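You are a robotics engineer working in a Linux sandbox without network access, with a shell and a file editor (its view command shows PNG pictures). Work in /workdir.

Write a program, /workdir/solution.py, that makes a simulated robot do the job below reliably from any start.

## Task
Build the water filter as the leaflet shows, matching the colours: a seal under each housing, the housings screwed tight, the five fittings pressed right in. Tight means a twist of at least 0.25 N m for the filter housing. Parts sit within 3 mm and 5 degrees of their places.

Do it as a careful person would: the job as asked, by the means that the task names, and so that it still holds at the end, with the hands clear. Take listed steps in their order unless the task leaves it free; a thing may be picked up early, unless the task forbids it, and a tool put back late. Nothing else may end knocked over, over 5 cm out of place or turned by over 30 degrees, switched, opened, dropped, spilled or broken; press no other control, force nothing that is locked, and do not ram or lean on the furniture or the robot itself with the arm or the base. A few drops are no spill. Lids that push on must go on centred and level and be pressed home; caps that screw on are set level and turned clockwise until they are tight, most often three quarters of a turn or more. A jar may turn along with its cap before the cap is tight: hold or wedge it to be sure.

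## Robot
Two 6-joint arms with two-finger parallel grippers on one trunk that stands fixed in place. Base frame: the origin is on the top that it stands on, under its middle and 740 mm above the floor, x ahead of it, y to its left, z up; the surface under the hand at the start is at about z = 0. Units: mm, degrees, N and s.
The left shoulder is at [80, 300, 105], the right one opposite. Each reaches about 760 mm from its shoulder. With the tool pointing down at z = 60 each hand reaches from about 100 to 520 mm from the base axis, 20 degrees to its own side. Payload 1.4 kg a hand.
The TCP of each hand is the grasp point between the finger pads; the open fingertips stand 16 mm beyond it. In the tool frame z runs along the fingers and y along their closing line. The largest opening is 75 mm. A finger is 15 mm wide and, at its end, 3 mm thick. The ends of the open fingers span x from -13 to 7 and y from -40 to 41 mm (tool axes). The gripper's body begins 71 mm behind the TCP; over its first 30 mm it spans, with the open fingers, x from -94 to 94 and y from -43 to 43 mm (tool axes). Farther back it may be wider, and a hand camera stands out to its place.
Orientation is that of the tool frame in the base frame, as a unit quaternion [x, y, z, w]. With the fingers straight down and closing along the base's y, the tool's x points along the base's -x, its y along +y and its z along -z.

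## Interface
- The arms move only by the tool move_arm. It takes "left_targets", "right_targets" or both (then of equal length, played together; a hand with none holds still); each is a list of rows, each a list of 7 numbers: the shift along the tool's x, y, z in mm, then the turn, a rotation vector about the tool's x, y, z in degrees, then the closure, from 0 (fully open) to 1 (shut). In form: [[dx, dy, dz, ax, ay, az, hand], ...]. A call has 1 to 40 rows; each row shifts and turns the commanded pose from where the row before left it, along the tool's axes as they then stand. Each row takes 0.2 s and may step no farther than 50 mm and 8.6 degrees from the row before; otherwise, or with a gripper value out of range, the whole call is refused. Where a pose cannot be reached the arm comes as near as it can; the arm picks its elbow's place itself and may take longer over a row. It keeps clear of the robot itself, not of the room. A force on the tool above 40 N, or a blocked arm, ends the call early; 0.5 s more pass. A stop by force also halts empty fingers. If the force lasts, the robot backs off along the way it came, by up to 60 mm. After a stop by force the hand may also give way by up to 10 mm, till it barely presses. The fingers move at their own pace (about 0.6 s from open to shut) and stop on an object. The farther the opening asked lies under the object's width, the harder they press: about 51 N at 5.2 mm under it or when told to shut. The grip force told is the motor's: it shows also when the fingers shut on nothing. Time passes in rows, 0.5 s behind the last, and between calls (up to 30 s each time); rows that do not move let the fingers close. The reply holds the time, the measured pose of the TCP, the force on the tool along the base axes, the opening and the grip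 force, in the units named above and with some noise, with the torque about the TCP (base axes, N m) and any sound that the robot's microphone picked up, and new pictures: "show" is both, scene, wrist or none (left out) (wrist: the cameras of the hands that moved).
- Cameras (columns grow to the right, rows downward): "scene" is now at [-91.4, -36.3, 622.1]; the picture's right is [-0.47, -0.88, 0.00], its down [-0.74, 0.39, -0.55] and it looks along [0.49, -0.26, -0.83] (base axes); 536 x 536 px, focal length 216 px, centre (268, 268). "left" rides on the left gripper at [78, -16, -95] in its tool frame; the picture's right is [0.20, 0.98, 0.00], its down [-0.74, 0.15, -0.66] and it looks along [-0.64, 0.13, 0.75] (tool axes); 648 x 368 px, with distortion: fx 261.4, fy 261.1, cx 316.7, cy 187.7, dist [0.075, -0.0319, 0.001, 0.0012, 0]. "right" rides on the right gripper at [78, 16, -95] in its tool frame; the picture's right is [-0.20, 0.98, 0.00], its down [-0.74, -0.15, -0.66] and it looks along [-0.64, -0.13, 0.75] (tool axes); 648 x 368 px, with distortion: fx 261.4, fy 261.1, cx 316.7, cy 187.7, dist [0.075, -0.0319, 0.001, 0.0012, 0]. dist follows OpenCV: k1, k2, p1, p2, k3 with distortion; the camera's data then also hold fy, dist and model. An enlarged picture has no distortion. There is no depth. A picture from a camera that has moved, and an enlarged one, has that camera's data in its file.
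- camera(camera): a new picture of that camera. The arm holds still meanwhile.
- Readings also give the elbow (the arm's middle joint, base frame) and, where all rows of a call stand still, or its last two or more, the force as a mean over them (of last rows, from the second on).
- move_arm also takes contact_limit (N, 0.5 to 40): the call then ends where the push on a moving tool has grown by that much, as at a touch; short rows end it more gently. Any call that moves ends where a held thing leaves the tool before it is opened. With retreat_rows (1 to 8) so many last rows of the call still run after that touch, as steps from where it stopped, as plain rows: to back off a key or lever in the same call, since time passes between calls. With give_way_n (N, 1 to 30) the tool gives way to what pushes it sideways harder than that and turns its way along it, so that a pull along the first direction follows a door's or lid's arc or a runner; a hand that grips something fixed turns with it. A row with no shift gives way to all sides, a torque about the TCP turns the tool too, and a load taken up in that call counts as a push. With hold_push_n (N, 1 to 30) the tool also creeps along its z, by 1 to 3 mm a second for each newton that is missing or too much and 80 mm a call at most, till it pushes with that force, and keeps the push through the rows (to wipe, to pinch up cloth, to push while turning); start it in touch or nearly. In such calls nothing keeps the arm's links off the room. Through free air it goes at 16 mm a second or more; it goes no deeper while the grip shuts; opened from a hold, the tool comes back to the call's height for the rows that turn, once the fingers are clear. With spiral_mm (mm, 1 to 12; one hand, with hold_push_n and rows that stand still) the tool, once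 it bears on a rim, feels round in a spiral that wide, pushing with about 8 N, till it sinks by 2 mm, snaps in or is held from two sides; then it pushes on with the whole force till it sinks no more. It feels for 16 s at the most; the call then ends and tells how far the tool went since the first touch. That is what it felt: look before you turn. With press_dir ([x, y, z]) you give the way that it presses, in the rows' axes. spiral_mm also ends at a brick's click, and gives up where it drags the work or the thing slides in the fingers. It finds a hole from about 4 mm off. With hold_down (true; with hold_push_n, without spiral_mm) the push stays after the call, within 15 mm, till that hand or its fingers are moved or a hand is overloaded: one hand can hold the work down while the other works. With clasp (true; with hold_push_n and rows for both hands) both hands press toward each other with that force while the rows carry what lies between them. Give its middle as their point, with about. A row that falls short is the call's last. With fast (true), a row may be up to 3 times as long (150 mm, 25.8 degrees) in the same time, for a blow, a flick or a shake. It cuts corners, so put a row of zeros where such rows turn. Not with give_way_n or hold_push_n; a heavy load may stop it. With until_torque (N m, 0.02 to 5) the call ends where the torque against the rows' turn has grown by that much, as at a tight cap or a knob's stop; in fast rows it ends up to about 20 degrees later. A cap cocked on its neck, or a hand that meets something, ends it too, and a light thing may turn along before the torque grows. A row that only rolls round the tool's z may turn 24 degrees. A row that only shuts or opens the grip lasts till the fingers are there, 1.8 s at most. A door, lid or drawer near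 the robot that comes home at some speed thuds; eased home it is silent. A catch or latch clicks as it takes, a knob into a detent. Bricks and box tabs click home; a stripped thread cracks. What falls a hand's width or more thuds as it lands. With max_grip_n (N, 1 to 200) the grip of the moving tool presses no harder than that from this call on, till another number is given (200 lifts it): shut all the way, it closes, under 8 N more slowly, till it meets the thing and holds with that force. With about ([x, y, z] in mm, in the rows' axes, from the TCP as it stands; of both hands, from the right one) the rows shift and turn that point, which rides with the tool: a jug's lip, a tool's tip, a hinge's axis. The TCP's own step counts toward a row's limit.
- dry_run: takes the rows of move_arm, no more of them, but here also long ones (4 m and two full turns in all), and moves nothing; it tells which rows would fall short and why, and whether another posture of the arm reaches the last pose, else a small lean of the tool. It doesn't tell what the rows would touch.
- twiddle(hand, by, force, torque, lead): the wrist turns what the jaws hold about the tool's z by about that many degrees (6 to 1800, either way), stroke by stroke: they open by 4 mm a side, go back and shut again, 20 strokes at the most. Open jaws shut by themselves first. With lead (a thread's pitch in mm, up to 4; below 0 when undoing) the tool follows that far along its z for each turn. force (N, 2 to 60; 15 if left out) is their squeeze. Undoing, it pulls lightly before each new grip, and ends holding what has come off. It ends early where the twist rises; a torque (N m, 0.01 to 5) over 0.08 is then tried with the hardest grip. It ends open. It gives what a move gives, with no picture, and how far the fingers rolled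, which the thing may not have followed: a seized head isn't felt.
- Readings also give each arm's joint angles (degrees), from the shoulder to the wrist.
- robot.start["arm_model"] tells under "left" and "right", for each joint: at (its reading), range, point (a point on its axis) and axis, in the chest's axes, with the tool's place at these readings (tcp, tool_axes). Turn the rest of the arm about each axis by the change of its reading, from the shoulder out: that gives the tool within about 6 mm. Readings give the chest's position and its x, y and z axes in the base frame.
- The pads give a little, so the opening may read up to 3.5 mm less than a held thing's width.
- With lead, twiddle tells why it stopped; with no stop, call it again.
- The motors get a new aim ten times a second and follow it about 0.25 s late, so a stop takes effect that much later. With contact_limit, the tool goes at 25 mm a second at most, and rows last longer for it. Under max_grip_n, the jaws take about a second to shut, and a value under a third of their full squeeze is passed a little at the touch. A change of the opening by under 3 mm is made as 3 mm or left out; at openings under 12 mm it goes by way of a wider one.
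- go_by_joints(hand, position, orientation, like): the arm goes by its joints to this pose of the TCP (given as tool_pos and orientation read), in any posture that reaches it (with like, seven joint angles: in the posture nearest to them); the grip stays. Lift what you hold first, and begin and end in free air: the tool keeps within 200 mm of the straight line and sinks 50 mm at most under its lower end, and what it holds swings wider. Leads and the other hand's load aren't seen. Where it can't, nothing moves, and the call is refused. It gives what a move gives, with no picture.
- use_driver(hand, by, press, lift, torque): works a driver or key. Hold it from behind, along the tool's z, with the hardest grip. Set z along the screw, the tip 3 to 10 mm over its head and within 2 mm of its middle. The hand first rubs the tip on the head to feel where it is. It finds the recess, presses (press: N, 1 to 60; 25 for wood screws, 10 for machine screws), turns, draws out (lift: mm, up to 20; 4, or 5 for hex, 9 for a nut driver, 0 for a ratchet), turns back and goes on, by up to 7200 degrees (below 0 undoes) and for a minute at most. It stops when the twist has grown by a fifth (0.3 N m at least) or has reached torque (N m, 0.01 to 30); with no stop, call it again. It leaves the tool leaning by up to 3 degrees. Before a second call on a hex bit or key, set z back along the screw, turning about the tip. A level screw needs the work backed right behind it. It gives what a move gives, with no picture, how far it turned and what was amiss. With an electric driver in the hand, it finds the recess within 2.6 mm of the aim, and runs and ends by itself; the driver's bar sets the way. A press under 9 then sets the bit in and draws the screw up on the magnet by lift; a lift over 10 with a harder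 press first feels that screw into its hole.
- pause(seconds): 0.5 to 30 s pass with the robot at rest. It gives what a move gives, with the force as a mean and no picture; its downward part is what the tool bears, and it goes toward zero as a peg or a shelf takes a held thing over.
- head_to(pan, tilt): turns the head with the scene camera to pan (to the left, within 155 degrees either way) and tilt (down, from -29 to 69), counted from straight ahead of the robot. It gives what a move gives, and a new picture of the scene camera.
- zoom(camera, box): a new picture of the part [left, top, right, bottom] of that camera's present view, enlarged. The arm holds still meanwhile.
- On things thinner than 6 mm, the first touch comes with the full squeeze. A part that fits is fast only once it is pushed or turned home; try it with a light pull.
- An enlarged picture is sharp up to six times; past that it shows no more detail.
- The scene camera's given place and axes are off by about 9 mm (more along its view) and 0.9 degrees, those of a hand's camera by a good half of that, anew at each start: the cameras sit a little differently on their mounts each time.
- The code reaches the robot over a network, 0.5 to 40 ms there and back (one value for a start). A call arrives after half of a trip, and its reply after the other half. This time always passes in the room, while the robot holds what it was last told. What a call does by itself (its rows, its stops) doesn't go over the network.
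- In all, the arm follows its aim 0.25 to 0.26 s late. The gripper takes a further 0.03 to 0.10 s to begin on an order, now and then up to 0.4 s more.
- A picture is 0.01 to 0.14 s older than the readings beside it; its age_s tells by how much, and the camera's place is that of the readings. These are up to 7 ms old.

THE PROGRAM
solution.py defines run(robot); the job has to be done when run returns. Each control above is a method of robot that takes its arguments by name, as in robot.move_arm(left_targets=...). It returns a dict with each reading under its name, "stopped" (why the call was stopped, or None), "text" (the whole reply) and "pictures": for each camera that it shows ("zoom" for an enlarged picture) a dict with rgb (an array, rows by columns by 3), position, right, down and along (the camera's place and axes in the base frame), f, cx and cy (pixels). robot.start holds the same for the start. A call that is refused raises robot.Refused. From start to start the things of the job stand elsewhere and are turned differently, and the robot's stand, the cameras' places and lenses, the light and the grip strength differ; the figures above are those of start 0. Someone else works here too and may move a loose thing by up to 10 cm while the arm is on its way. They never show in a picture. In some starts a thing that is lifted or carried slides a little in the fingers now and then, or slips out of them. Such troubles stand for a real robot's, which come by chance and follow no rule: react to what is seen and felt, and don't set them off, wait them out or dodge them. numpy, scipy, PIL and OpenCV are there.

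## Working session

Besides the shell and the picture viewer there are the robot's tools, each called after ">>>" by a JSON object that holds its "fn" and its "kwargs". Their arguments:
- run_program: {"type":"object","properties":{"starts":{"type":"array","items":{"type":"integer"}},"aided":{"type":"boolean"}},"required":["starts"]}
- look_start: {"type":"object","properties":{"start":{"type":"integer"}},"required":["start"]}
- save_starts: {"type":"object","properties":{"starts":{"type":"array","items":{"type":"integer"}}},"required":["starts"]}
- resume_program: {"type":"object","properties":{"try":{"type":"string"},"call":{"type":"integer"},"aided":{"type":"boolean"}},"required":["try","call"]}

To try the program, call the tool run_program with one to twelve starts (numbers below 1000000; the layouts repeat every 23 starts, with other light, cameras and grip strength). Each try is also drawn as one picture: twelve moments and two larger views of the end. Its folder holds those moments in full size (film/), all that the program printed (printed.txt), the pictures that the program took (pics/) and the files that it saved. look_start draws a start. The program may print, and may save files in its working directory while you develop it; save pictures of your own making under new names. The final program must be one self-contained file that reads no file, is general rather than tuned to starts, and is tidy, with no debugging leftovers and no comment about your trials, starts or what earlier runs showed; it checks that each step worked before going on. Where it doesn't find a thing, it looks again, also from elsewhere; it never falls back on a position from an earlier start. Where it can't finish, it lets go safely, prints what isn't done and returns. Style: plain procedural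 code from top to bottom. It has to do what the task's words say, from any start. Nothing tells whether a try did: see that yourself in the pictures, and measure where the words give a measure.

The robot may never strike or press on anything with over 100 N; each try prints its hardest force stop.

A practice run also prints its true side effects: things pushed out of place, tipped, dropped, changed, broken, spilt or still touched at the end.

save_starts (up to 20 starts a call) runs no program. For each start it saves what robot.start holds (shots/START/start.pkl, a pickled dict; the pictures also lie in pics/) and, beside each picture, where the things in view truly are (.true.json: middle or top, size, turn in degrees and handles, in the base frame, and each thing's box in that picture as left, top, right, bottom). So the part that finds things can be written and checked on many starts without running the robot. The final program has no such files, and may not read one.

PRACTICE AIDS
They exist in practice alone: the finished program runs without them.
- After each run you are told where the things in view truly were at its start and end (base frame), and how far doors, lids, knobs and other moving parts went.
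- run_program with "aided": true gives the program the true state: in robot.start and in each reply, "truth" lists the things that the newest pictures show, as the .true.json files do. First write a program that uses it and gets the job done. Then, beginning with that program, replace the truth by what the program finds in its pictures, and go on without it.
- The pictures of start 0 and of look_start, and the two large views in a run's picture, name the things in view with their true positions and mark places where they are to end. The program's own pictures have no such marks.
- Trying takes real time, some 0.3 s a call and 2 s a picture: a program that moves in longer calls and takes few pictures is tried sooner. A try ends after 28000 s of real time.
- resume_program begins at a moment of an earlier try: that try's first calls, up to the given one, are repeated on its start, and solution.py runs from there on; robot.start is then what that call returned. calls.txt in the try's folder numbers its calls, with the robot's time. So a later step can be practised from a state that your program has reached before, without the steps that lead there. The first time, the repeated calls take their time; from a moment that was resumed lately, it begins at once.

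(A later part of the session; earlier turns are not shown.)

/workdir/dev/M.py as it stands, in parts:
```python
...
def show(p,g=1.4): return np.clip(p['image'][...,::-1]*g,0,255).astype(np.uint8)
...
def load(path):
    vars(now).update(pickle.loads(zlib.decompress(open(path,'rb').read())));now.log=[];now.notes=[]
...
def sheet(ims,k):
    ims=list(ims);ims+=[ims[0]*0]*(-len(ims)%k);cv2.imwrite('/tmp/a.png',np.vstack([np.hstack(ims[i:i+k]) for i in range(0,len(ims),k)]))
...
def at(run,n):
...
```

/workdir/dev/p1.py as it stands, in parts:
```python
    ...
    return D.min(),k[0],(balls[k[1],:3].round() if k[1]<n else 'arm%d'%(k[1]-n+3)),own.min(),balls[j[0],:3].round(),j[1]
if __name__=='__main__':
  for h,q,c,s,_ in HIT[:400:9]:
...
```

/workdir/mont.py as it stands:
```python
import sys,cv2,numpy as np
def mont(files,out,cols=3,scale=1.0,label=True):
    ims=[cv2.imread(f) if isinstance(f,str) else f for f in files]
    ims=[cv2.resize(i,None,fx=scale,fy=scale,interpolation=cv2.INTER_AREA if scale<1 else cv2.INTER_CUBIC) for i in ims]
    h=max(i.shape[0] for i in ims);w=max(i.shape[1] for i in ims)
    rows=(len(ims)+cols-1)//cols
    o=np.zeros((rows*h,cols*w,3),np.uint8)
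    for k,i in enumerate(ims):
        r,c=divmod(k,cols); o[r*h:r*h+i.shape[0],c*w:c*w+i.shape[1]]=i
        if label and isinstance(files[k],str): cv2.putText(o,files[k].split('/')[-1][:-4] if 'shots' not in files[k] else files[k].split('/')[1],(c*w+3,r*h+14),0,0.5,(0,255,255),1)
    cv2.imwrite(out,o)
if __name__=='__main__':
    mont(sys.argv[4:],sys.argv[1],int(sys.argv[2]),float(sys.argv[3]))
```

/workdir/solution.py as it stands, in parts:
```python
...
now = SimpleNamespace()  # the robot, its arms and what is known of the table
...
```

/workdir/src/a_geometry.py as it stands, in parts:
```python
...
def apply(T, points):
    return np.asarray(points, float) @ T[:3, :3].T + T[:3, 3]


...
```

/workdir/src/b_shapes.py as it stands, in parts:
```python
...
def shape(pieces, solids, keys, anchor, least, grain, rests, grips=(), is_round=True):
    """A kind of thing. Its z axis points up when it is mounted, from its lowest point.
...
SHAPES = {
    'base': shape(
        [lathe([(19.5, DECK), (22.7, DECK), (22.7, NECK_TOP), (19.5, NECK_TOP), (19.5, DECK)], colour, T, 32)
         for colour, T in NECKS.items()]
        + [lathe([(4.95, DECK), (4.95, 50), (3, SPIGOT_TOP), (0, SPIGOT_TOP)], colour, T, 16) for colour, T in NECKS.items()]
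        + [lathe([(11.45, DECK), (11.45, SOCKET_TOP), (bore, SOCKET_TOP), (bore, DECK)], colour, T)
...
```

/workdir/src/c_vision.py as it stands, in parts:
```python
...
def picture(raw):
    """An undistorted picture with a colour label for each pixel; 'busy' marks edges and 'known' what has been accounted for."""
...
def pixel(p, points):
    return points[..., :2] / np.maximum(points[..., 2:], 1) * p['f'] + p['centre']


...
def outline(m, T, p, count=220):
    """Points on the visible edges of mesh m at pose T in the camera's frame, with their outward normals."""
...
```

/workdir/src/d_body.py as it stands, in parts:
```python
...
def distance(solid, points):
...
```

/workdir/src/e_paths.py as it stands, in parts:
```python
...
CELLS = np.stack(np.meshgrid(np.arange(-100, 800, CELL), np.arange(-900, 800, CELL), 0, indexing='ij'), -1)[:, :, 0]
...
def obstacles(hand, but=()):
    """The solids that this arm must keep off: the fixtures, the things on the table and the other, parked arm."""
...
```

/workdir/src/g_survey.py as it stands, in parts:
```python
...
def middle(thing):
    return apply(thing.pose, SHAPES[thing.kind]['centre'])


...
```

```bash
cd /workdir && cat dev/tr.sh; dev/tr.sh 045_start46 740 940 'push|held' | cut -c1-170; cat dev/pick.py
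```

```text
#!/bin/bash
# usage: tr.sh RUN from to [regex to drop]
awk -v a=$2 -v b=$3 '{ if ($1!="Setback:" && match($0,/ [0-9]+ /)) { n=substr($0,RSTART+1,RLENGTH-2)+0 } if (n>=a && n<=b) print }' /workdir/runs/$1*/trace.txt | grep -vE "^   at [0-9]+ \[.[a-z]|^  turn|^== .* held|${4:-XXXX}" | cut -c1-150 | sed 's/  */ /g'
 measured 740 0.67 base 0.75 [-0.2 0.2 0.2 0.7 -0.1 -0.6]
== 740 done elbow cpu 138 t 1510
PLAN 741 spout 14.7 right [ 278. -556.5 34.5] [ 0.3 0. -1. ] [-14.5 0. 57.1] [-26.3 0. -9.5]
 seen 744 spout 0.64 0.57 [ 279.1 -558.9 36.2] [ 1.1 -2.4 1.7] [-0. 0. 1.]
 at 747 [-1.1 -0.1 -0.6] [ 3.1 -1.2 0.3]
 grip 748 8.2 9.4 [-0.3 -0.2 -0.6] [ 4.2 -1.4 0.1]
 drawn 751 4.5 0.56 [ 281.1 -560.6 7.3]
SEAT 752 spout 14.3 165
 off 754 base 0.52 [ 0.5 0.7 -0.4] [-0.4 2. 27.4] [0.6 0.1] [-0.2 -1.1 -1.2]
 off 756 base 0.53 [ 0.3 -0.1 -0. ] [-0.1 1.7 22.5] [0.4 0.2] [ 1.1 -1.8 0.9]
 off 761 base 0.48 [-0.9 -0.3 -0.8] [ 0.8 -0.5 6.6] [0. 0.3] [-1.6 -1. 14. ]
 measured 768 0.53 base 0.51 [ -0.1 0.2 0.5 0.7 -0.6 163.7]
== 768 mounted spout cpu 147 t 1575
 measured 769 0.55 base 0.51 [ -0.1 0.2 0.5 0.5 -0.5 163.7]
STROKE 769 10.0 right [ 0.3 0. -1. ] [-14.5 0. 57.1] [ 0. -48.4]
 measured 780 0.61 base 0.78 [ 0.3 -0.3 -2.4 -1.4 1. 157.7]
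STROKE 780 9.4 right [ 0.3 0. -1. ] [-14.5 -0. 57.1] [ 0. -59.4]
 measured 789 0.37 base 0.67 [ -0.4 0.2 0.9 1.5 -0.1 144.4]
 drift 790 [ 1.4 -0.9 -0. 0. -0.4 1.2]
 measured 793 0.49 base 0.72 [ 0.2 -0.5 1.4 -0.9 1.5 156.4]
STROKE 793 10.5 right [ 0.3 0. -1. ] [-14.5 -0. 57.1] [ 0. -49.1]
 measured 802 0.63 base 0.85 [ 0.1 -0. -0.2 -0.5 -0.2 145.9]
STROKE 802 10.4 right [ 0.5 0. -0.9] [-14.5 -0. 33.1] [ 0. -39.1]
 measured 812 0.57 base 0.82 [ 0. -0.2 5.5 -0. 0.5 107.3]
STROKE 812 9.8 right [ 0.6 0. -0.8] [-18.6 0. 30.2] [ 0. -29.4]
 measured 821 0.52 base 0.83 [ 0.2 -0.3 1. -0.7 -0.2 80.2]
STROKE 821 7.4 right [ 0.6 0. -0.8] [-18.6 -0. 30.2] [ 0. -35.8]
 measured 831 0.66 base 0.80 [ 0.3 -0.2 2.1 -0.7 -0.6 46.4]
STROKE 831 11.5 right [-0.2 0. -1. ] [ 17.4 0. 101.5] [ 0. -46.6]
 measured 843 0.59 base 0.58 [ 0. -0.2 0.9 -0.4 0.2 6.8]
STROKE 843 3.2 right [ 0.8 0. -0.6] [-22.2 0. 26.6] [ 0. -6.8]
 measured 853 0.55 base 0.74 [ 0.2 -0.4 1.3 -1. -0.7 1.8]
== 853 done spout cpu 162 t 1807
PLAN 854 knob 22.4 right [ 159.9 -306.3 15. ] relay odd [-0.8 0.5 0.1] [ 20.5 -15.9 16.6] [ 0 0 -40]
 seen 856 knob 0.97 0.98 [ 159.9 -307.1 15.8] [-0. -0.8 0.8] [ 1. -0.1 -0. ]
 at 859 [ 0.4 -0.4 -0.1] [-0.1 1.3 1.6]
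 grip 860 30.8 28.72759635861384 [ 0.6 -0.8 0.6] [-0.6 2. 2.9]
 LAY 862 13.2 [435.2 -19. 2.5] [ 0.8 -0.4 0.5]
 seen 868 knob 0.94 0.98 [447.8 -25.3 12.6] [-1.6 1.9 0.6] [ 0.8 -0.4 0.5]
PLAN 869 knob 9.1 right [447.8 -25.3 12.6] [-0.8 0. -0.6] [21.4 0. 29. ] [ 0 0 -33]
 seen 871 knob 0.96 0.96 [447.6 -24.8 11.8] [-0.2 0.5 -0.8] [ 0.8 -0.4 0.5]
 at 874 [-0.2 -0.9 2.3] [ 1.2 -0.1 1.7]
 grip 875 28.9 28 [-0.2 0.2 3.1] [-2.5 -1.2 0.6]
SEAT 877 knob 8.6 30
 off 879 base 0.62 [ 0.4 -0.4 0.1] [-1. 1. 32.3] [-0.2 0.1] [-0.4 -0.4 0.2]
Setback: the knob has slid in the fingers
Setback: the knob has to be brought in anew
SEAT 883 knob 11.6 45
 off 885 base 0.67 [-0.2 -0.9 0. ] [-1. 1.4 31. ] [-0. 0.4] [-0.5 0.8 1.1]
 off 887 base 0.64 [ 0.2 -0.7 0.3] [-0.2 0.4 26.1] [-0.3 0.3] [-0.1 1.9 1. ]
 off 891 base 0.55 [-0.6 2.1 -2.9] [-0.2 0.3 5.3] [ 0.3 -0.7] [-2. 0.9 14.8]
 measured 895 0.50 base 0.48 [-0. -0. 5.5 0.3 -0.1 45.3]
== 895 mounted knob cpu 180 t 1902
PRESS 895 23.6 left [-0.9 0. -0.5] [24.2 0. 21. ]
 drift 896 [ 1.9 0.2 -0.5 -0.2 -1.8 -0.3]
STOP 906 [-1.3 7.8 0.7] [-77.3 80.7 -63.1 42.7 13.9 -9.2] [ 0.6 9.6 3.7 17.4 -1.7 0.5]
Setback: the left arm was stopped in row 23 (left hand): the arm was blocked
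PRESS 909 27.4 right [ 0.3 0. -0.9] [-9.6 0. 37.3]
 measured 923 0.56 base 0.69 [-0. 0. 2.9 0.1 0. 43.8]
== 923 done knob cpu 186 t 1980
 measured 924 0.84 base 0.69 [-0. -0. 0.8 -0. 0.1 -1.2]
== 924 done elbow cpu 187 t 1980
 measured 925 0.36 base 0.71 [-0. 0.1 -0.1 0. -0. 0.6]
 measured 927 0.64 base 0.64 [-0. -0.2 -0.6 -0.2 0. -4.5]
STROKE 927 3.6 right [ 0.8 0. -0.6] [-22.2 -0. 26.6] [0. 4.5]
 measured 936 0.54 base 0.75 [ 0.1 -0.6 0.9 -1.4 -0.4 0.8]
== 936 done spout cpu 191 t 2016
 drift 937 [ 1.6 -0.5 0.5 -0.2 -1.7 -0.2]
# usage: pick.py RUN:n,n RUN:n ... : hand pictures with fits from several runs
exec(open('/workdir/dev/M.py').read())
ims=[]
for a in sys.argv[1:]:
    run,ns=a.split(':');ns=[int(n) for n in ns.split(',')]
    d=glob.glob(f'/workdir/runs/{run}*')[0];log,notes=pickle.load(open(d+'/log.pkl','rb'))
    looks=[n for n in notes if n[0]=='look'];files=sorted(glob.glob(d+'/pics/*_right.png')+glob.glob(d+'/pics/*_left.png'),key=lambda f:int(f.split('/')[-1].split('_')[0]))[-len(looks):]
    for want in ns:
        n,fn=min(zip(looks,files),key=lambda x:abs(x[0][2]-want))
        h,i=n[1:3];p=picture(dict(n[8],rgb=cv2.imread(fn)[...,::-1].copy()))
        p['screens'].append(screen(p,apply(inv(n[4]),hand_faces(n[5]))))
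        im=show(p,1.25);txt=f'{run[-2:]}:{i}'
        for f in notes:
            if f[0]=='fit' and f[1]==i: paint(im,p,SHAPES[f[2]],f[3],(0,255,0) if f[2]=='base' else (0,255,255));txt+=f' {f[2]} {f[4]:.2f}'
        cv2.putText(im,txt,(5,20),0,.6,(0,0,255),2);ims.append(im)
sheet(ims,2 if len(ims)<5 else 3)
```

```bash
cd /workdir && python dev/pick.py 045_start46:853,925,927,936 && for s in 35 36 38 39 41 42 44 45; do echo $s; grep -E "measured|done (spout|elbow)" runs/045_start$s/trace.txt | grep -B1 "done" | grep -v '^--' | cut -c1-90; done
```

```text
35
  measured 781 0.75 base 0.79 [ 0.1  0.   0.9  0.1  0.  -0.4]
== 781 done elbow cpu 153 t 1634
  measured 829 0.66 base 0.67 [ 0.2  0.   0.9  0.2 -0.9  0.7]
== 829 done spout cpu 163 t 1746
  measured 904 0.84 base 0.78 [-0.1 -0.   0.7 -0.3  0.1 -1. ]
== 904 done elbow cpu 185 t 1919
  measured 909 0.59 base 0.87 [-0.  -0.  -1.   0.   0.1  1.3]
== 909 done spout cpu 186 t 1925
36
  measured 918 0.86 base 0.68 [-0.   0.   0.2  0.1  0.3 -0.8]
== 918 done elbow cpu 317 t 2033
  measured 947 0.69 base 0.64 [ 0.3  0.2  0.6  0.4 -0.6 -0.4]
== 947 done spout cpu 323 t 2096
  measured 1046 0.87 base 0.62 [ 0.1  0.   0.8 -0.1 -0.1 -1. ]
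== 1046 done elbow cpu 361 t 2300
  measured 1062 0.71 base 0.53 [-0.1 -0.  -1.4 -0.1  0.5 -0.8]
== 1062 done spout cpu 365 t 2336
38
  measured 1088 0.76 base 0.60 [ 0.1 -0.  -0.1 -0.5  0.1 -1. ]
== 1088 done elbow cpu 865 t 3236
  measured 1134 0.72 base 0.68 [-0.1 -0.   0.2  0.1  0.1  1.3]
== 1134 done spout cpu 875 t 3340
  measured 1208 0.80 base 0.41 [-0.  -0.   0.1 -0.1  0.  -0.5]
== 1208 done elbow cpu 894 t 3483
  measured 1223 0.78 base 0.61 [ 0.1  0.1 -0.1  0.6 -0.4 -0.3]
== 1223 done spout cpu 898 t 3519
39
  measured 839 0.80 base 0.67 [-0.  -0.   0.4 -0.3  0.4 -0.6]
== 839 done elbow cpu 215 t 1757
  measured 889 0.64 base 0.66 [ 0.1 -0.2 -1.1 -0.7 -0.2 -1. ]
== 889 done spout cpu 223 t 1869
  measured 930 0.75 base 0.64 [-0.  -0.   0.3 -0.1  0.1 -0.8]
== 930 done elbow cpu 235 t 1956
  measured 931 0.67 base 0.67 [ 0.1 -0.1 -0.8 -0.4 -0.3 -1. ]
== 931 done spout cpu 235 t 1956
41
  measured 766 0.81 base 0.69 [-0.  -0.1 -0.5 -0.7  0.1 -0.3]
== 766 done elbow cpu 164 t 1617
  measured 826 0.67 base 0.67 [ 0.2 -0.  -0.1  0.1 -0.7  0.7]
== 826 done spout cpu 176 t 1761
42
  measured 1029 0.65 base 0.64 [-0.  -0.  -2.3  0.1 -0.1 -1.4]
== 1029 done elbow cpu 670 t 2581
  measured 1079 0.66 base 0.38 [-0.  -0.1  1.  -0.1 -0.1  2.1]
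== 1079 done spout cpu 681 t 2694
  measured 1144 0.73 base 0.54 [ 0.   0.1  0.2  0.3  0.4 -1.1]
== 1144 done elbow cpu 694 t 2828
  measured 1147 0.69 base 0.79 [-0.1 -0.1 -0.4 -0.1  0.1  2. ]
== 1147 done spout cpu 695 t 2832
44
  measured 702 0.70 base 0.76 [-0.1  0.1  0.1  0.3 -0.1  0.4]
== 702 done elbow cpu 127 t 1475
  measured 743 0.61 base 0.53 [ 0.1  0.   0.4  0.3 -0.2  0.5]
== 743 done spout cpu 138 t 1576
  measured 789 0.85 base 0.79 [ 0.  -0.   0.4  0.   0.  -1. ]
== 789 done elbow cpu 150 t 1686
  measured 794 0.64 base 0.76 [ 0.1  0.2 -0.9  0.7 -0.1  0.7]
== 794 done spout cpu 151 t 1692
45
  measured 736 0.82 base 0.68 [ 0.1 -0.   1.  -0.4  0.5  0. ]
== 736 done elbow cpu 164 t 1571
  measured 798 0.61 base 0.65 [-0.2 -0.2 -0.7 -0.7  0.6 -1.6]
== 798 done spout cpu 177 t 1719
  measured 886 0.83 base 0.63 [ 0.   0.   0.6 -0.4  0.  -1.1]
== 886 done elbow cpu 217 t 1919
  measured 887 0.58 base 0.65 [ 0.1 -0.2 -0.  -0.6 -0.1 -0.5]
== 887 done spout cpu 218 t 1919
```

View /tmp/a.png

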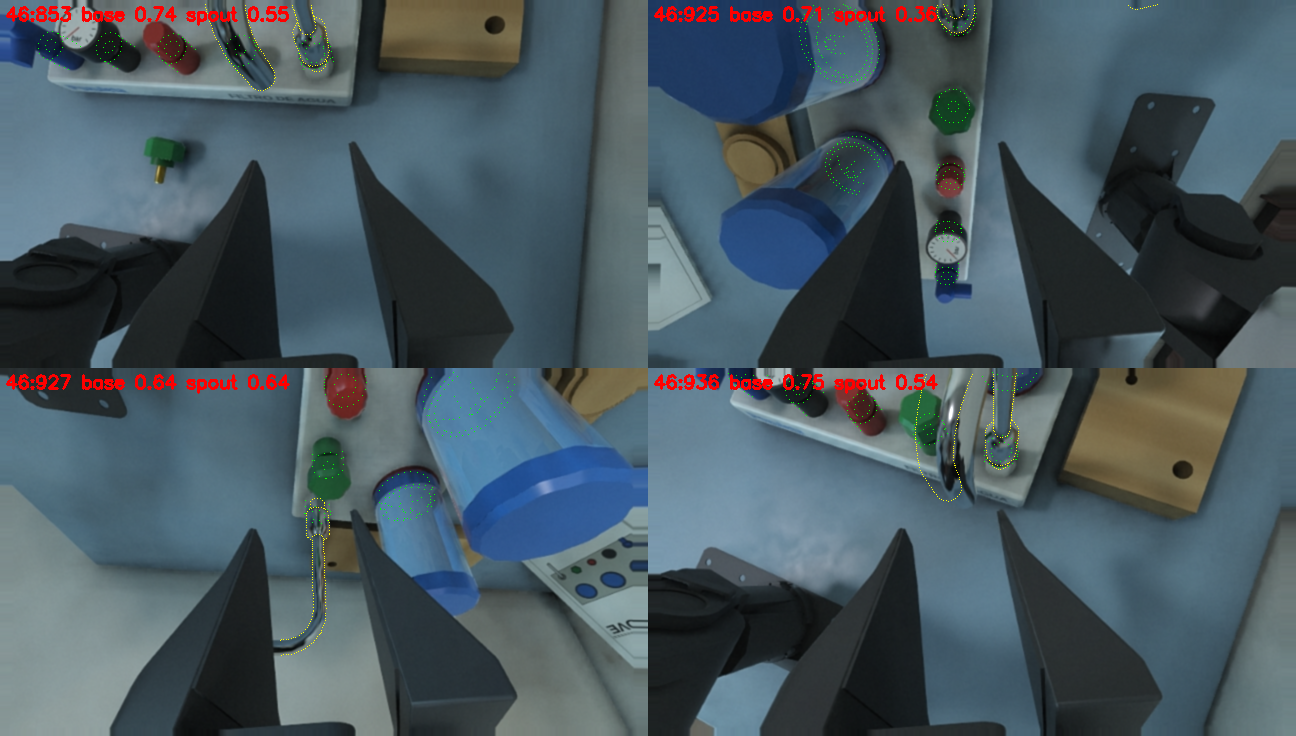

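```bash
cd /workdir && dev/tr.sh 045_start40 888 1016 'push' | cut -c1-170; python dev/pick.py 045_start40:896,900,903,906,908,912
```

```text
 measured 888 0.79 base 0.67 [-0. -0. 0.4 -0.4 -0.1 0.1]
== 888 done elbow cpu 318 t 1985
PLAN 889 spout 9.7 right [ 250.2 -567.6 33.2] [ 0.3 0. -1. ] [-14.5 -0. 57.1] [-26.3 0. -9.5]
 seen 893 spout 0.61 0.72 [ 250.7 -569.4 35.6] [ 0.4 -1.8 2.4] [-0.1 0. 1. ]
 at 896 [ 0.4 -0.7 -0.8] [ 2.9 -1.6 -0.6]
 grip 897 8.4 9.4 [ 0.7 0.1 -0.7] [1.9 0.5 0.4]
 held 900 0.68 [-0.3 -0.2 2.1] 1.2 8.4
 drawn 900 4.5 0.86 [ 253.2 -568.8 14.2]
 held 904 0.64 [0.3 0.3 0.4] 3.2 8.4
 drawn 904 8 0.91 [ 257.3 -569.7 6.1]
 held 905 0.65 [-0.4 -0.1 -0.5] 0.6 8.4
SEAT 905 spout 9.9 150
 held 908 0.46 [-6.9 0.6 17.1] 10.8 8.4
 off 908 base 0.63 [ 1.3 -1.3 0. ] [-16.9 -4.4 8.9] [11. 2.9] [0.8 1.4 1.7]
Setback: the spout has slid in the fingers
 held 909 0.55 [ 1.2 0.6 -1.1] 0.1 8.4
Setback: the spout has to be brought in anew
 held 911 0.49 [ 5.1 0.3 -11.9] 11.8 8.4
SEAT 912 spout 14.4 165
 held 914 0.63 [-0.5 -0.4 -1.8] 0.6 8.4
 off 914 base 0.64 [ 0.6 -0.6 0.1] [-4.9 -2. 27.2] [1. 0.1] [-0.2 0.8 0.4]
 held 916 0.62 [ 0.9 0.1 -0.2] 0.6 8.4
 off 916 base 0.60 [ 0.2 -0.1 0. ] [-1.6 -1. 21.4] [ 0.7 -0.7] [-0.2 -0.8 0.3]
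 held 921 0.65 [0.3 0.1 0.7] 2.0 8.4
 off 921 base 0.43 [-0.7 -3.4 -2.4] [ 3.2 0.1 11.9] [0.3 1.7] [-3.4 -0.7 18.2]
 MISS 922 next [0. 0. 0.] [1.6 0.1 0. ]
 held 924 0.62 [-0.1 0.2 -0.2] 0.2 8.4
 off 924 base 0.60 [1.3 0.1 0.1] [-3.1 -3.2 20.2] [-0.4 -0. ] [ 1.3 -0.4 -2.7]
 held 928 0.60 [-0.7 -0.1 -0.5] 1.2 8.4
 off 928 base 0.51 [ 0.5 -2.8 -3.2] [-2.9 -0.1 13.6] [0.6 1.2] [-2.6 0.7 19. ]
 MISS 929 next [-0.2 0. 0. ] [ 0.1 -0. 0. ]
 held 931 0.61 [-0.4 0.1 0.2] 1.2 8.4
 off 931 base 0.58 [ 0.4 0.4 -0.2] [-0.3 -2.6 19.8] [1. 0.3] [-0.2 0.4 -2.2]
 held 935 0.60 [-0. 0.1 -0.6] 0.7 8.4
 off 935 base 0.55 [-0.6 -4. -2.2] [ 5.6 3.3 12.7] [-1.1 0. ] [-2.1 -1.6 17.7]
 MISS 936 next [-0.2 0. 0. ] [3. 1.6 0. ]
 held 938 0.60 [-0.3 -0.2 0.4] 0.3 8.4
 off 938 base 0.58 [ 0.9 -0. -0.3] [-3.9 -4.8 20.8] [-0.4 0.2] [ 0.4 2. -1.8]
 held 944 0.62 [1.1 0.1 0.8] 1.4 8.4
 off 944 base 0.53 [ 1. -3.4 -1.7] [-1. 0.6 11.3] [0.1 0.8] [-2.1 -0.5 19.3]
 MISS 945 next [ 0.2 -0.2 0. ] [2.7 1.9 0. ]
 held 947 0.66 [ 0.4 -0.1 0. ] 0.4 8.6
 off 947 base 0.61 [ 0.8 -1.1 0.2] [-0.9 -3.3 21.9] [0. 0.1] [ 0.6 2.1 -1.9]
 held 950 0.72 [ 0.6 -0.3 0.3] 0.2 8.6
 off 950 base 0.56 [ 0.9 -3.6 -2.1] [ 0.4 -0.2 11.1] [-0.9 0.5] [-1.5 -0.9 17.8]
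 MISS 951 next [-0.8 -0.8 0. ] [2.7 2. 0. ]
 held 953 0.72 [0.1 0.1 0.1] 0.2 8.4
 off 953 base 0.57 [ 0.9 -0.8 0.6] [-3.8 -4. 19.9] [ 0.2 -0. ] [ 0.8 -0.5 -1. ]
 held 959 0.77 [ 0.2 0.1 -0.2] 0.3 8.4
 off 959 base 0.58 [ 0.9 -3.4 -2.1] [-3.5 -2.2 11.3] [-0.3 0.9] [-4.5 -0.6 18.1]
 MISS 960 next [-0.5 -0.8 0. ] [1.3 1.2 0. ]
 held 962 0.77 [ 0.1 -0.1 -0.2] 0.2 8.6
 off 962 base 0.63 [ 1.2 -0.1 1.3] [-2.4 -3.9 20.6] [ 0.3 -0. ] [-1.4 -0.7 -1.9]
 held 966 0.71 [ 0.3 0.1 -0.1] 0.5 8.6
 off 966 base 0.54 [-0.2 -4.1 -1.4] [ 3. 0.9 10.7] [-0.7 0.1] [-2.5 -0.7 15.2]
 measured 975 0.30 base 0.75 [ -0.4 -0.1 5.2 1. 0.9 135.7]
 measured 977 0.23 base 0.77 [ 0. 0. -0.1 0. 0.1 -115.3]
 measured 979 0.30 base 0.77 [ 0. -0.1 -1.6 -0.1 -0.1 -86. ]
 measured 981 0.31 base 0.80 [ 0. 0. 7.3 0.1 0.1 -74.8]
== 981 mounted spout cpu 339 t 2181
PRESS 981 5.3 right [ 0.3 0. -1. ] [-14.5 0. 57.1]
 measured 990 0.38 base 0.70 [ -0.4 0.1 15.7 1.7 -0.1 178. ]
 measured 992 0.23 base 0.73 [ -0.1 -0. -0.7 -0.2 0.2 -175.8]
 measured 994 0.14 base 0.72 [ -0.2 -0.1 4.1 -0.4 0.1 -85.2]
 measured 996 0.23 base 0.66 [ -0.1 0.1 -0.6 -0.1 0.3 -134.3]
 seen 997 spout -0.10 0.35 [ 188.8 -427.2 67.9] [-0.3 6.3 0. ] [-0. -0. 1.]
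 seen 999 spout 0.40 0.89 [ 169.2 -423. 36.7] [-19.9 10.5 -31.1] [ 0.9 -0.4 -0.1]
Setback: the spout is not in its socket
 found spout 0.59 [ 214.4 -450.4 39.3] [ 1. -0.2 0. ]
Setback: the spout cannot be reached
Setback: the spout cannot be reached
Setback: the spout cannot be reached
Setback: the spout cannot be reached
Setback: the spout cannot be reached
Setback: the spout cannot be reached
Setback: the spout cannot be reached
Setback: the spout cannot be reached
Setback: giving up on the spout
Not done: the spout at the grey seat
Not done: the knob at the green seat
Not done: the elbow at the blue seat
Not done: the spout at the grey seat
```

View /tmp/a.png

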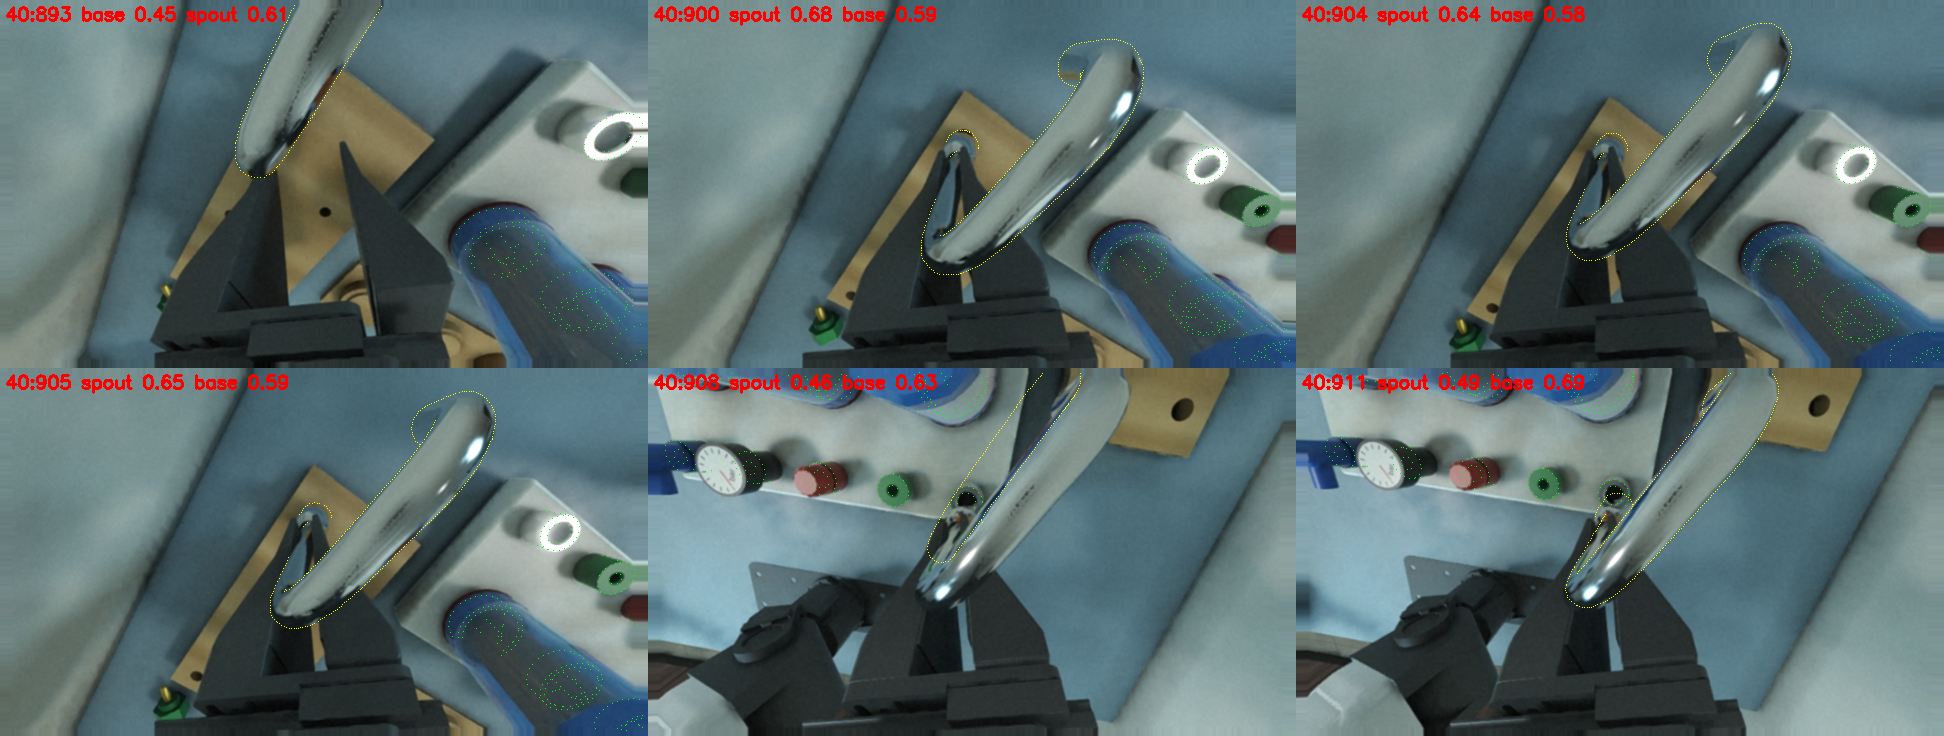

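```bash
cd /workdir && cat > dev/zoomfit.py <<'E'
# usage: zoomfit.py RUN:n,n ... : hand pictures enlarged round the held thing's foot; top row plain, below with fits
exec(open('/workdir/dev/M.py').read())
A,B=[],[];W=int(sys.argv[1])
for a in sys.argv[2:]:
    run,ns=a.split(':');ns=[int(n) for n in ns.split(',')]
    d=glob.glob(f'/workdir/runs/{run}*')[0];log,notes=pickle.load(open(d+'/log.pkl','rb'))
    looks=[n for n in notes if n[0]=='look'];files=sorted(glob.glob(d+'/pics/*_right.png')+glob.glob(d+'/pics/*_left.png'),key=lambda f:int(f.split('/')[-1].split('_')[0]))[-len(looks):]
    for want in ns:
        n,fn=min(zip(looks,files),key=lambda x:abs(x[0][2]-want))
        h,i=n[1:3];p=picture(dict(n[8],rgb=cv2.imread(fn)[...,::-1].copy()))
        fits=[f for f in notes if f[0]=='fit' and f[1]==i];f=[f for f in fits if f[2]!='base'][0]
        c=pixel(p,apply(f[3],(0,0,15)));z=320/W;M=np.array([[z,0,160-z*c[0]],[0,z,160-z*c[1]]])
        im=cv2.warpAffine(show(p,1.3),M,(320,320),flags=cv2.INTER_CUBIC);cv2.putText(im,f'{run[-2:]}:{i} {f[4]:.2f}',(5,20),0,.6,(0,0,255),2);A.append(im.copy())
        for f in fits:
            for u in pixel(p,apply(f[3],outline(SHAPES[f[2]],f[3],p,900)['points'])): cv2.circle(im,tuple(np.round(M@np.r_[u,1]).astype(int).tolist()),1,(0,255,0) if f[2]=='base' else (0,255,255),-1)
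        B.append(im)
sheet(A+B,len(A))
E
python dev/zoomfit.py 110 045_start40:916,944,950,966 045_start46:756,761
```

```text
(no output)
```

View /tmp/a.png

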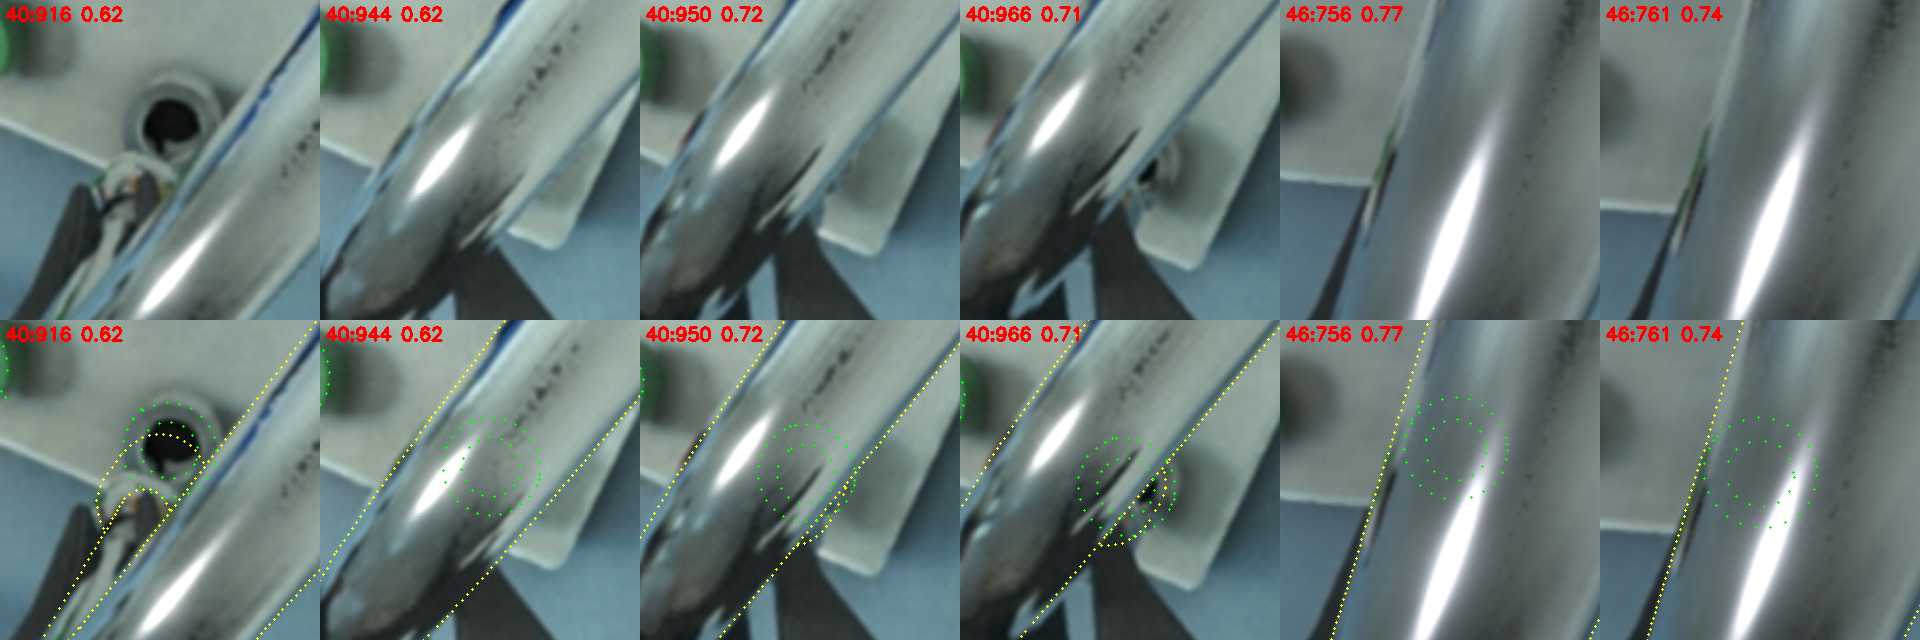

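```bash
cd /workdir && dev/tr.sh 045_start41 826 1143 'push|search|held|drift' | cut -c1-150 | head -70; python dev/pick.py 045_start41:969,975,980,1044,1050,1128
```

```text
 measured 826 0.67 base 0.67 [ 0.2 -0. -0.1 0.1 -0.7 0.7]
== 826 done spout cpu 176 t 1761
 found knob 0.65 [ 220.3 -451.1 12. ] [0.7 0.6 0.5]
PLAN 829 knob 27.4 right [ 220.3 -451.1 12. ] relay odd [-0.9 -0.2 -0.4] [30.8 4.5 29.5] [ 0 0 -40]
 seen 832 knob 0.23 0.70 [ 219.7 -449.7 11.9] [-0.6 1.4 -0.1] [0.7 0.6 0.5]
 seen 834 knob 0.32 0.84 [ 238.3 -442.4 13.1] [18. 8.7 1.1] [-1. -0.2 0. ]
 found knob 0.58 [ 224.7 -451.3 12. ] [0.3 0.8 0.5]
PLAN 860 knob 22.2 right [ 224.7 -451.3 12. ] [-0.5 0. -0.9] [14. 0. 35.2] [ 0 0 -33]
 seen 863 knob 0.32 0.74 [ 226.3 -451.1 12.1] [1.6 0.2 0.1] [0.3 0.8 0.5]
 seen 865 knob 0.27 0.70 [ 225.8 -450.1 12. ] [1.1 1.2 0. ] [0.4 0.8 0.5]
 found knob 0.56 [ 231.1 -447.6 11.9] [-0.2 0.8 0.5]
PLAN 884 knob 43.4 right [ 231.1 -447.6 11.9] relay odd [-0.2 0.5 -0.8] [ 10.3 -14.4 36.9] [ 0 0 -40]
 seen 888 knob 0.30 0.83 [ 235.6 -444.6 12. ] [4.5 3. 0.1] [-0.9 0.1 0.5]
 seen 890 knob 0.34 0.84 [ 234.7 -441.3 11.9] [3.6 6.3 0.1] [-0.9 -0.1 0.5]
 BASE MOVED 901 0.59 [ 4.7 -0.9 -1.8 -0.3 -0.1 0.1]
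 found knob 0.58 [ 226.9 -451.5 11.9] [0.2 0.9 0.5]
PLAN 907 knob 24.1 right [ 226.9 -451.5 11.9] relay odd [-0.6 0.2 -0.8] [21.3 -5.1 38. ] [ 0 0 -40]
 seen 909 knob 0.29 0.79 [ 238.6 -444.6 13. ] [11.7 6.9 1.1] [-1. 0. -0.]
 seen 911 knob 0.40 0.73 [ 234. -452.5 14.8] [ 7.1 -1. 2.8] [-0.4 0.9 -0. ]
 found knob 0.66 [ 229.6 -454.1 11.9] [-0.3 0.8 0.5]
PLAN 945 knob 30.4 right [ 229.6 -454.1 11.9] relay odd [-0.2 0.4 -0.9] [ 9.6 -12. 42.9] [ 0 0 -40]
 seen 947 knob 0.32 0.80 [ 236.7 -440.6 15.1] [ 7.1 13.5 3.2] [-0.9 -0.3 -0. ]
 seen 949 knob 0.43 0.68 [ 233.7 -452.9 11.5] [ 4.2 1.2 -0.4] [-0.3 0.8 0.5]
 at 952 [-0.8 -0. -2.3] [-2.6 6.8 6.4]
 grip 953 29.5 28.6693561039657 [-1. 0.2 -1.6] [-2.5 4. 4.7]
 LAY 955 28.7 [ 258.2 -429. 2.5] [-0.4 0.7 0.5]
 seen 961 knob 0.67 0.86 [ 240.2 -417.9 19.4] [-9.7 -3.1 7.4] [ 0. -0. -1.]
PLAN 962 knob 127.9 left [ 240.2 -417.9 19.4] relay odd [ 1. -0. 0.3] [21.4 0.3 31.8] [ 0 0 -40]
 seen 966 knob 0.85 0.94 [ 242.7 -414.9 20.8] [2.5 3. 1.3] [-0. 0. -1.]
 at 969 [-2.1 0.2 -0.1] [-1.6 6.3 -0.7]
 grip 970 0.0 0.0 [-2.6 0.1 0.3] [-0.2 -2.1 0.8]
Setback: the fingers missed the knob
PLAN 974 knob 128.8 left [ 242.7 -414.9 20.8] relay odd [ 0.9 -0.3 0.4] [-3.5 4.7 35. ] [ 0 0 -40]
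 seen 978 knob 1.02 0.99 [ 242.6 -414.8 20.4] [-0.2 0.1 -0.3] [-0. 0. -1.]
PLAN 979 knob 129.5 left [ 242.6 -414.8 20.4] relay odd [ 0.9 -0.1 0.4] [-7.3 2. 35.8] [ 0 0 -40]
 travel 983 8.2 [ 1.1 -6.2 0. ]
 seen 984 knob 0.98 0.99 [ 243.1 -414.5 20.6] [0.5 0.3 0.2] [-0. 0. -1.]
PLAN 985 knob 130.4 left [ 243.1 -414.5 20.6] relay odd [ 0.9 -0.1 0.4] [ 3. 1.3 32.9] [ 0 0 -40]
 travel 989 7.4 [ 1.8 -6.1 -0.1]
 seen 990 knob 0.97 0.99 [ 242.4 -413.9 20.7] [-0.7 0.7 0.1] [-0. 0. -1.]
PLAN 991 knob 130.9 left [ 242.4 -413.9 20.7] relay odd [1. 0. 0.3] [16.5 -1. 32.3] [ 0 0 -40]
 seen 996 knob 0.89 0.98 [ 242.7 -414.7 21.2] [ 0.3 -0.8 0.5] [-0. 0. -1.]
 at 999 [ 0.6 -0.4 -0. ] [-2. 7.8 0.6]
 grip 1000 0.0 0.0 [-0.1 0.6 0.6] [-1. 6.3 -0.2]
Setback: the fingers missed the knob
PLAN 1004 knob 135.1 left [ 242.7 -414.7 21.2] relay odd [ 0.9 -0.1 0.4] [-6.2 1.4 35. ] [ 0 0 -40]
 seen 1008 knob 0.98 0.98 [ 242. -413.9 20.4] [-0.7 0.8 -0.8] [-0. 0. -1.]
PLAN 1009 knob 134.6 left [ 242. -413.9 20.4] relay odd [ 0.9 -0.2 0.4] [ 2.9 1.1 33.2] [ 0 0 -40]
 travel 1012 9.4 [ 1.6 -6.3 0. ]
 seen 1013 knob 0.99 1.00 [ 242.5 -414.4 20.7] [ 0.5 -0.6 0.3] [-0. 0. -1.]
 at 1016 [-1.8 0.1 -0.9] [-1.7 6.1 -0.2]
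 grip 1017 0.0 0.0 [-1.3 0.3 0.1] [-1.6 7. 0. ]
STOP 1019 [ 1.4 -4.4 -0.4] [-81.2 55.6 -33.6 4. 21.2 -2.4] [ -2.3 -16.3 26.9 -11.4 1.7 -1.2]
Setback: the left arm was stopped in row 2 (left hand): the arm was blocked
PLAN 1022 knob 138.6 left [ 242.5 -414.4 20.7] relay odd [ 0.9 -0. 0.4] [-3.5 1.3 34.2] [ 0 0 -40]
 travel 1025 10.7 [ 0. -6.5 -0.8]
 seen 1026 knob 0.97 0.99 [ 243.1 -414.2 20.6] [ 0.6 0.2 -0. ] [-0. 0.1 -1. ]
PLAN 1027 knob 140.4 left [ 243.1 -414.2 20.6] relay odd [1. 0. 0.1] [37.8 -0.4 25. ] [ 0 0 -40]
 seen 1032 knob 0.92 0.97 [ 245.4 -413.2 21.1] [2.3 1.1 0.5] [-0. 0.1 -1. ]
PLAN 1033 knob 140.5 left [ 245.4 -413.2 21.1] relay odd [ 1. -0.1 0.3] [11.2 0.3 34.3] [ 0 0 -40]
 seen 1037 knob 0.86 0.96 [ 242.8 -414.3 20.2] [-2.6 -1.1 -1. ] [-0. 0.1 -1. ]
PLAN 1038 knob 137.2 left [ 242.8 -414.3 20.2] relay odd [ 0.9 -0.4 0.3] [ 7.9 4.7 30.2] [ 0 0 -40]
 seen 1040 knob 1.00 0.97 [ 242.5 -414.9 21. ] [-0.2 -0.6 0.8] [-0. 0.1 -1. ]
 at 1044 [-7. 0. 0.] [ 0. -3.6 2.8]
 grip 1045 0.0 0.0 [-6.9 -0.7 0.1] [-0.9 0.5 1.3]
Setback: the fingers missed the knob
PLAN 1049 knob 142.9 left [ 242.5 -414.9 21. ] relay odd [ 0.9 -0. 0.3] [ 5.3 -0.6 34. ] [ 0 0 -40]
 seen 1052 knob 0.88 0.95 [ 242.8 -414.1 20.5] [ 0.3 0.8 -0.5] [-0. 0. -1.]
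PLAN 1053 knob 141.9 left [ 242.8 -414.1 20.5] relay odd [1. 0. 0.1] [38.6 -1.4 23.7] [ 0 0 -40]
 seen 1058 knob 0.99 0.98 [ 241.2 -414.6 21.5] [-1.5 -0.5 1. ] [-0. 0. -1.]
```

View /tmp/a.png

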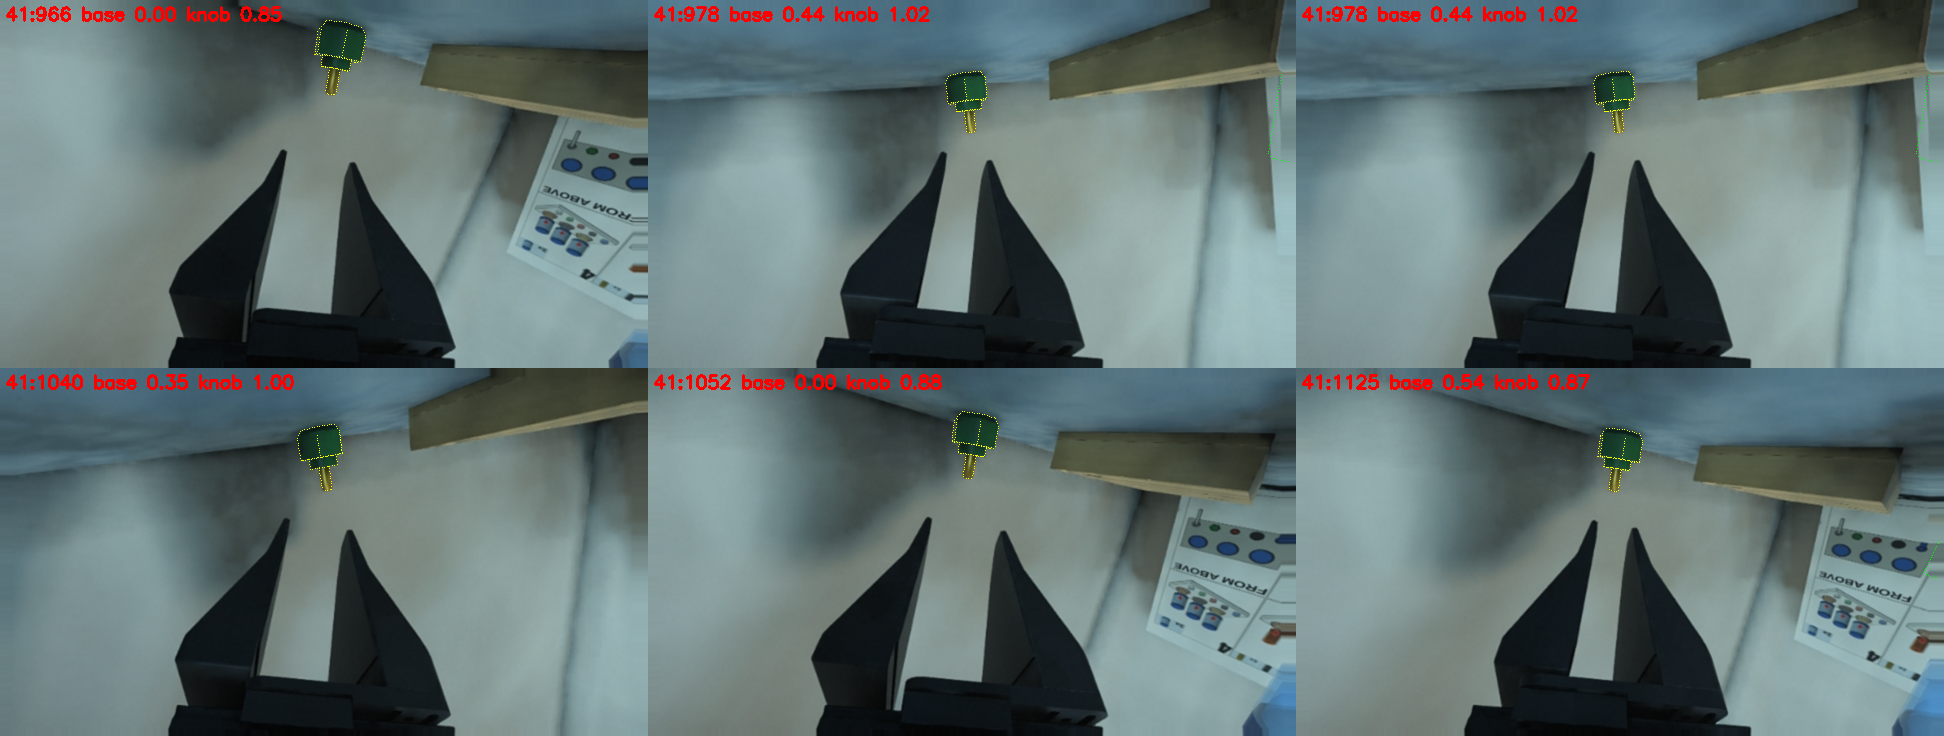

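```bash
cd /workdir && ls dev; cat > dev/room.py <<'E'
# usage: room.py RUN:n ... : the room map from above
exec(open('/workdir/dev/M.py').read())
def room_image():
    im=np.full(CELLS.shape[:2]+(3,),255,np.uint8)
    for (top,lean,f),c in zip(now.fields,((90,90,90),(180,220,255),(90,160,255),(0,60,255))): im[f==0]=c
    im[CELLS[...,1]<now.wall]=(200,200,200);im[now.unseen>0]=im[now.unseen>0]*.88
    for h,c in ((3,(0,160,0)),(40,(160,0,0)),(100,(160,0,160))):
        im[np.min([distance(s,CELLS+[0,0,h]) for s in obstacles('right')],0)<0]=c
    im=cv2.resize(im[::-1,::-1][:,90:390],None,fx=3,fy=3,interpolation=0)
    for t in now.things:
        if t.pose is not None and not t.seat:
            x,y,_=middle(t);cv2.putText(im,t.kind[:3],(int((796-y)/4*3-270),int((796-x)/4*3)),0,.45,(0,0,0),1)
    return im
if __name__=='__main__':
    ims=[]
    for a in sys.argv[1:]:
        run,n=a.split(':');at(run,int(n));im=room_image();cv2.putText(im,a,(5,20),0,.6,(0,0,255),2);ims.append(im)
    sheet(ims,min(len(ims),2))
E
python dev/pick.py 045_start41:828,832,863,947,949,961; cp /tmp/a.png /tmp/b.png; python dev/room.py 045_start41:830 045_start43:620
```

```text
L.py
M.py
W.py
armfit.py
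ba.py
base0.py
crops.py
debug.py
ed.py
fake.py
fitbase.py
fitparts.py
fitparts2.py
fits.py
k0.py
kin0.py
l.py
leant.py
names.py
p1.py
p2.py
p3.py
parts0.py
pick.py
resume.py
s1.py
s2.py
s3.py
s4.py
s5.py
scan.py
stiff.py
stops.py
sum.py
surv.pkl
t10.py
t11.py
t12.py
t3.py
top.py
tr.sh
truth.py
vis0.py
x_fit.py
x_probe.py
zoomfit.py
```

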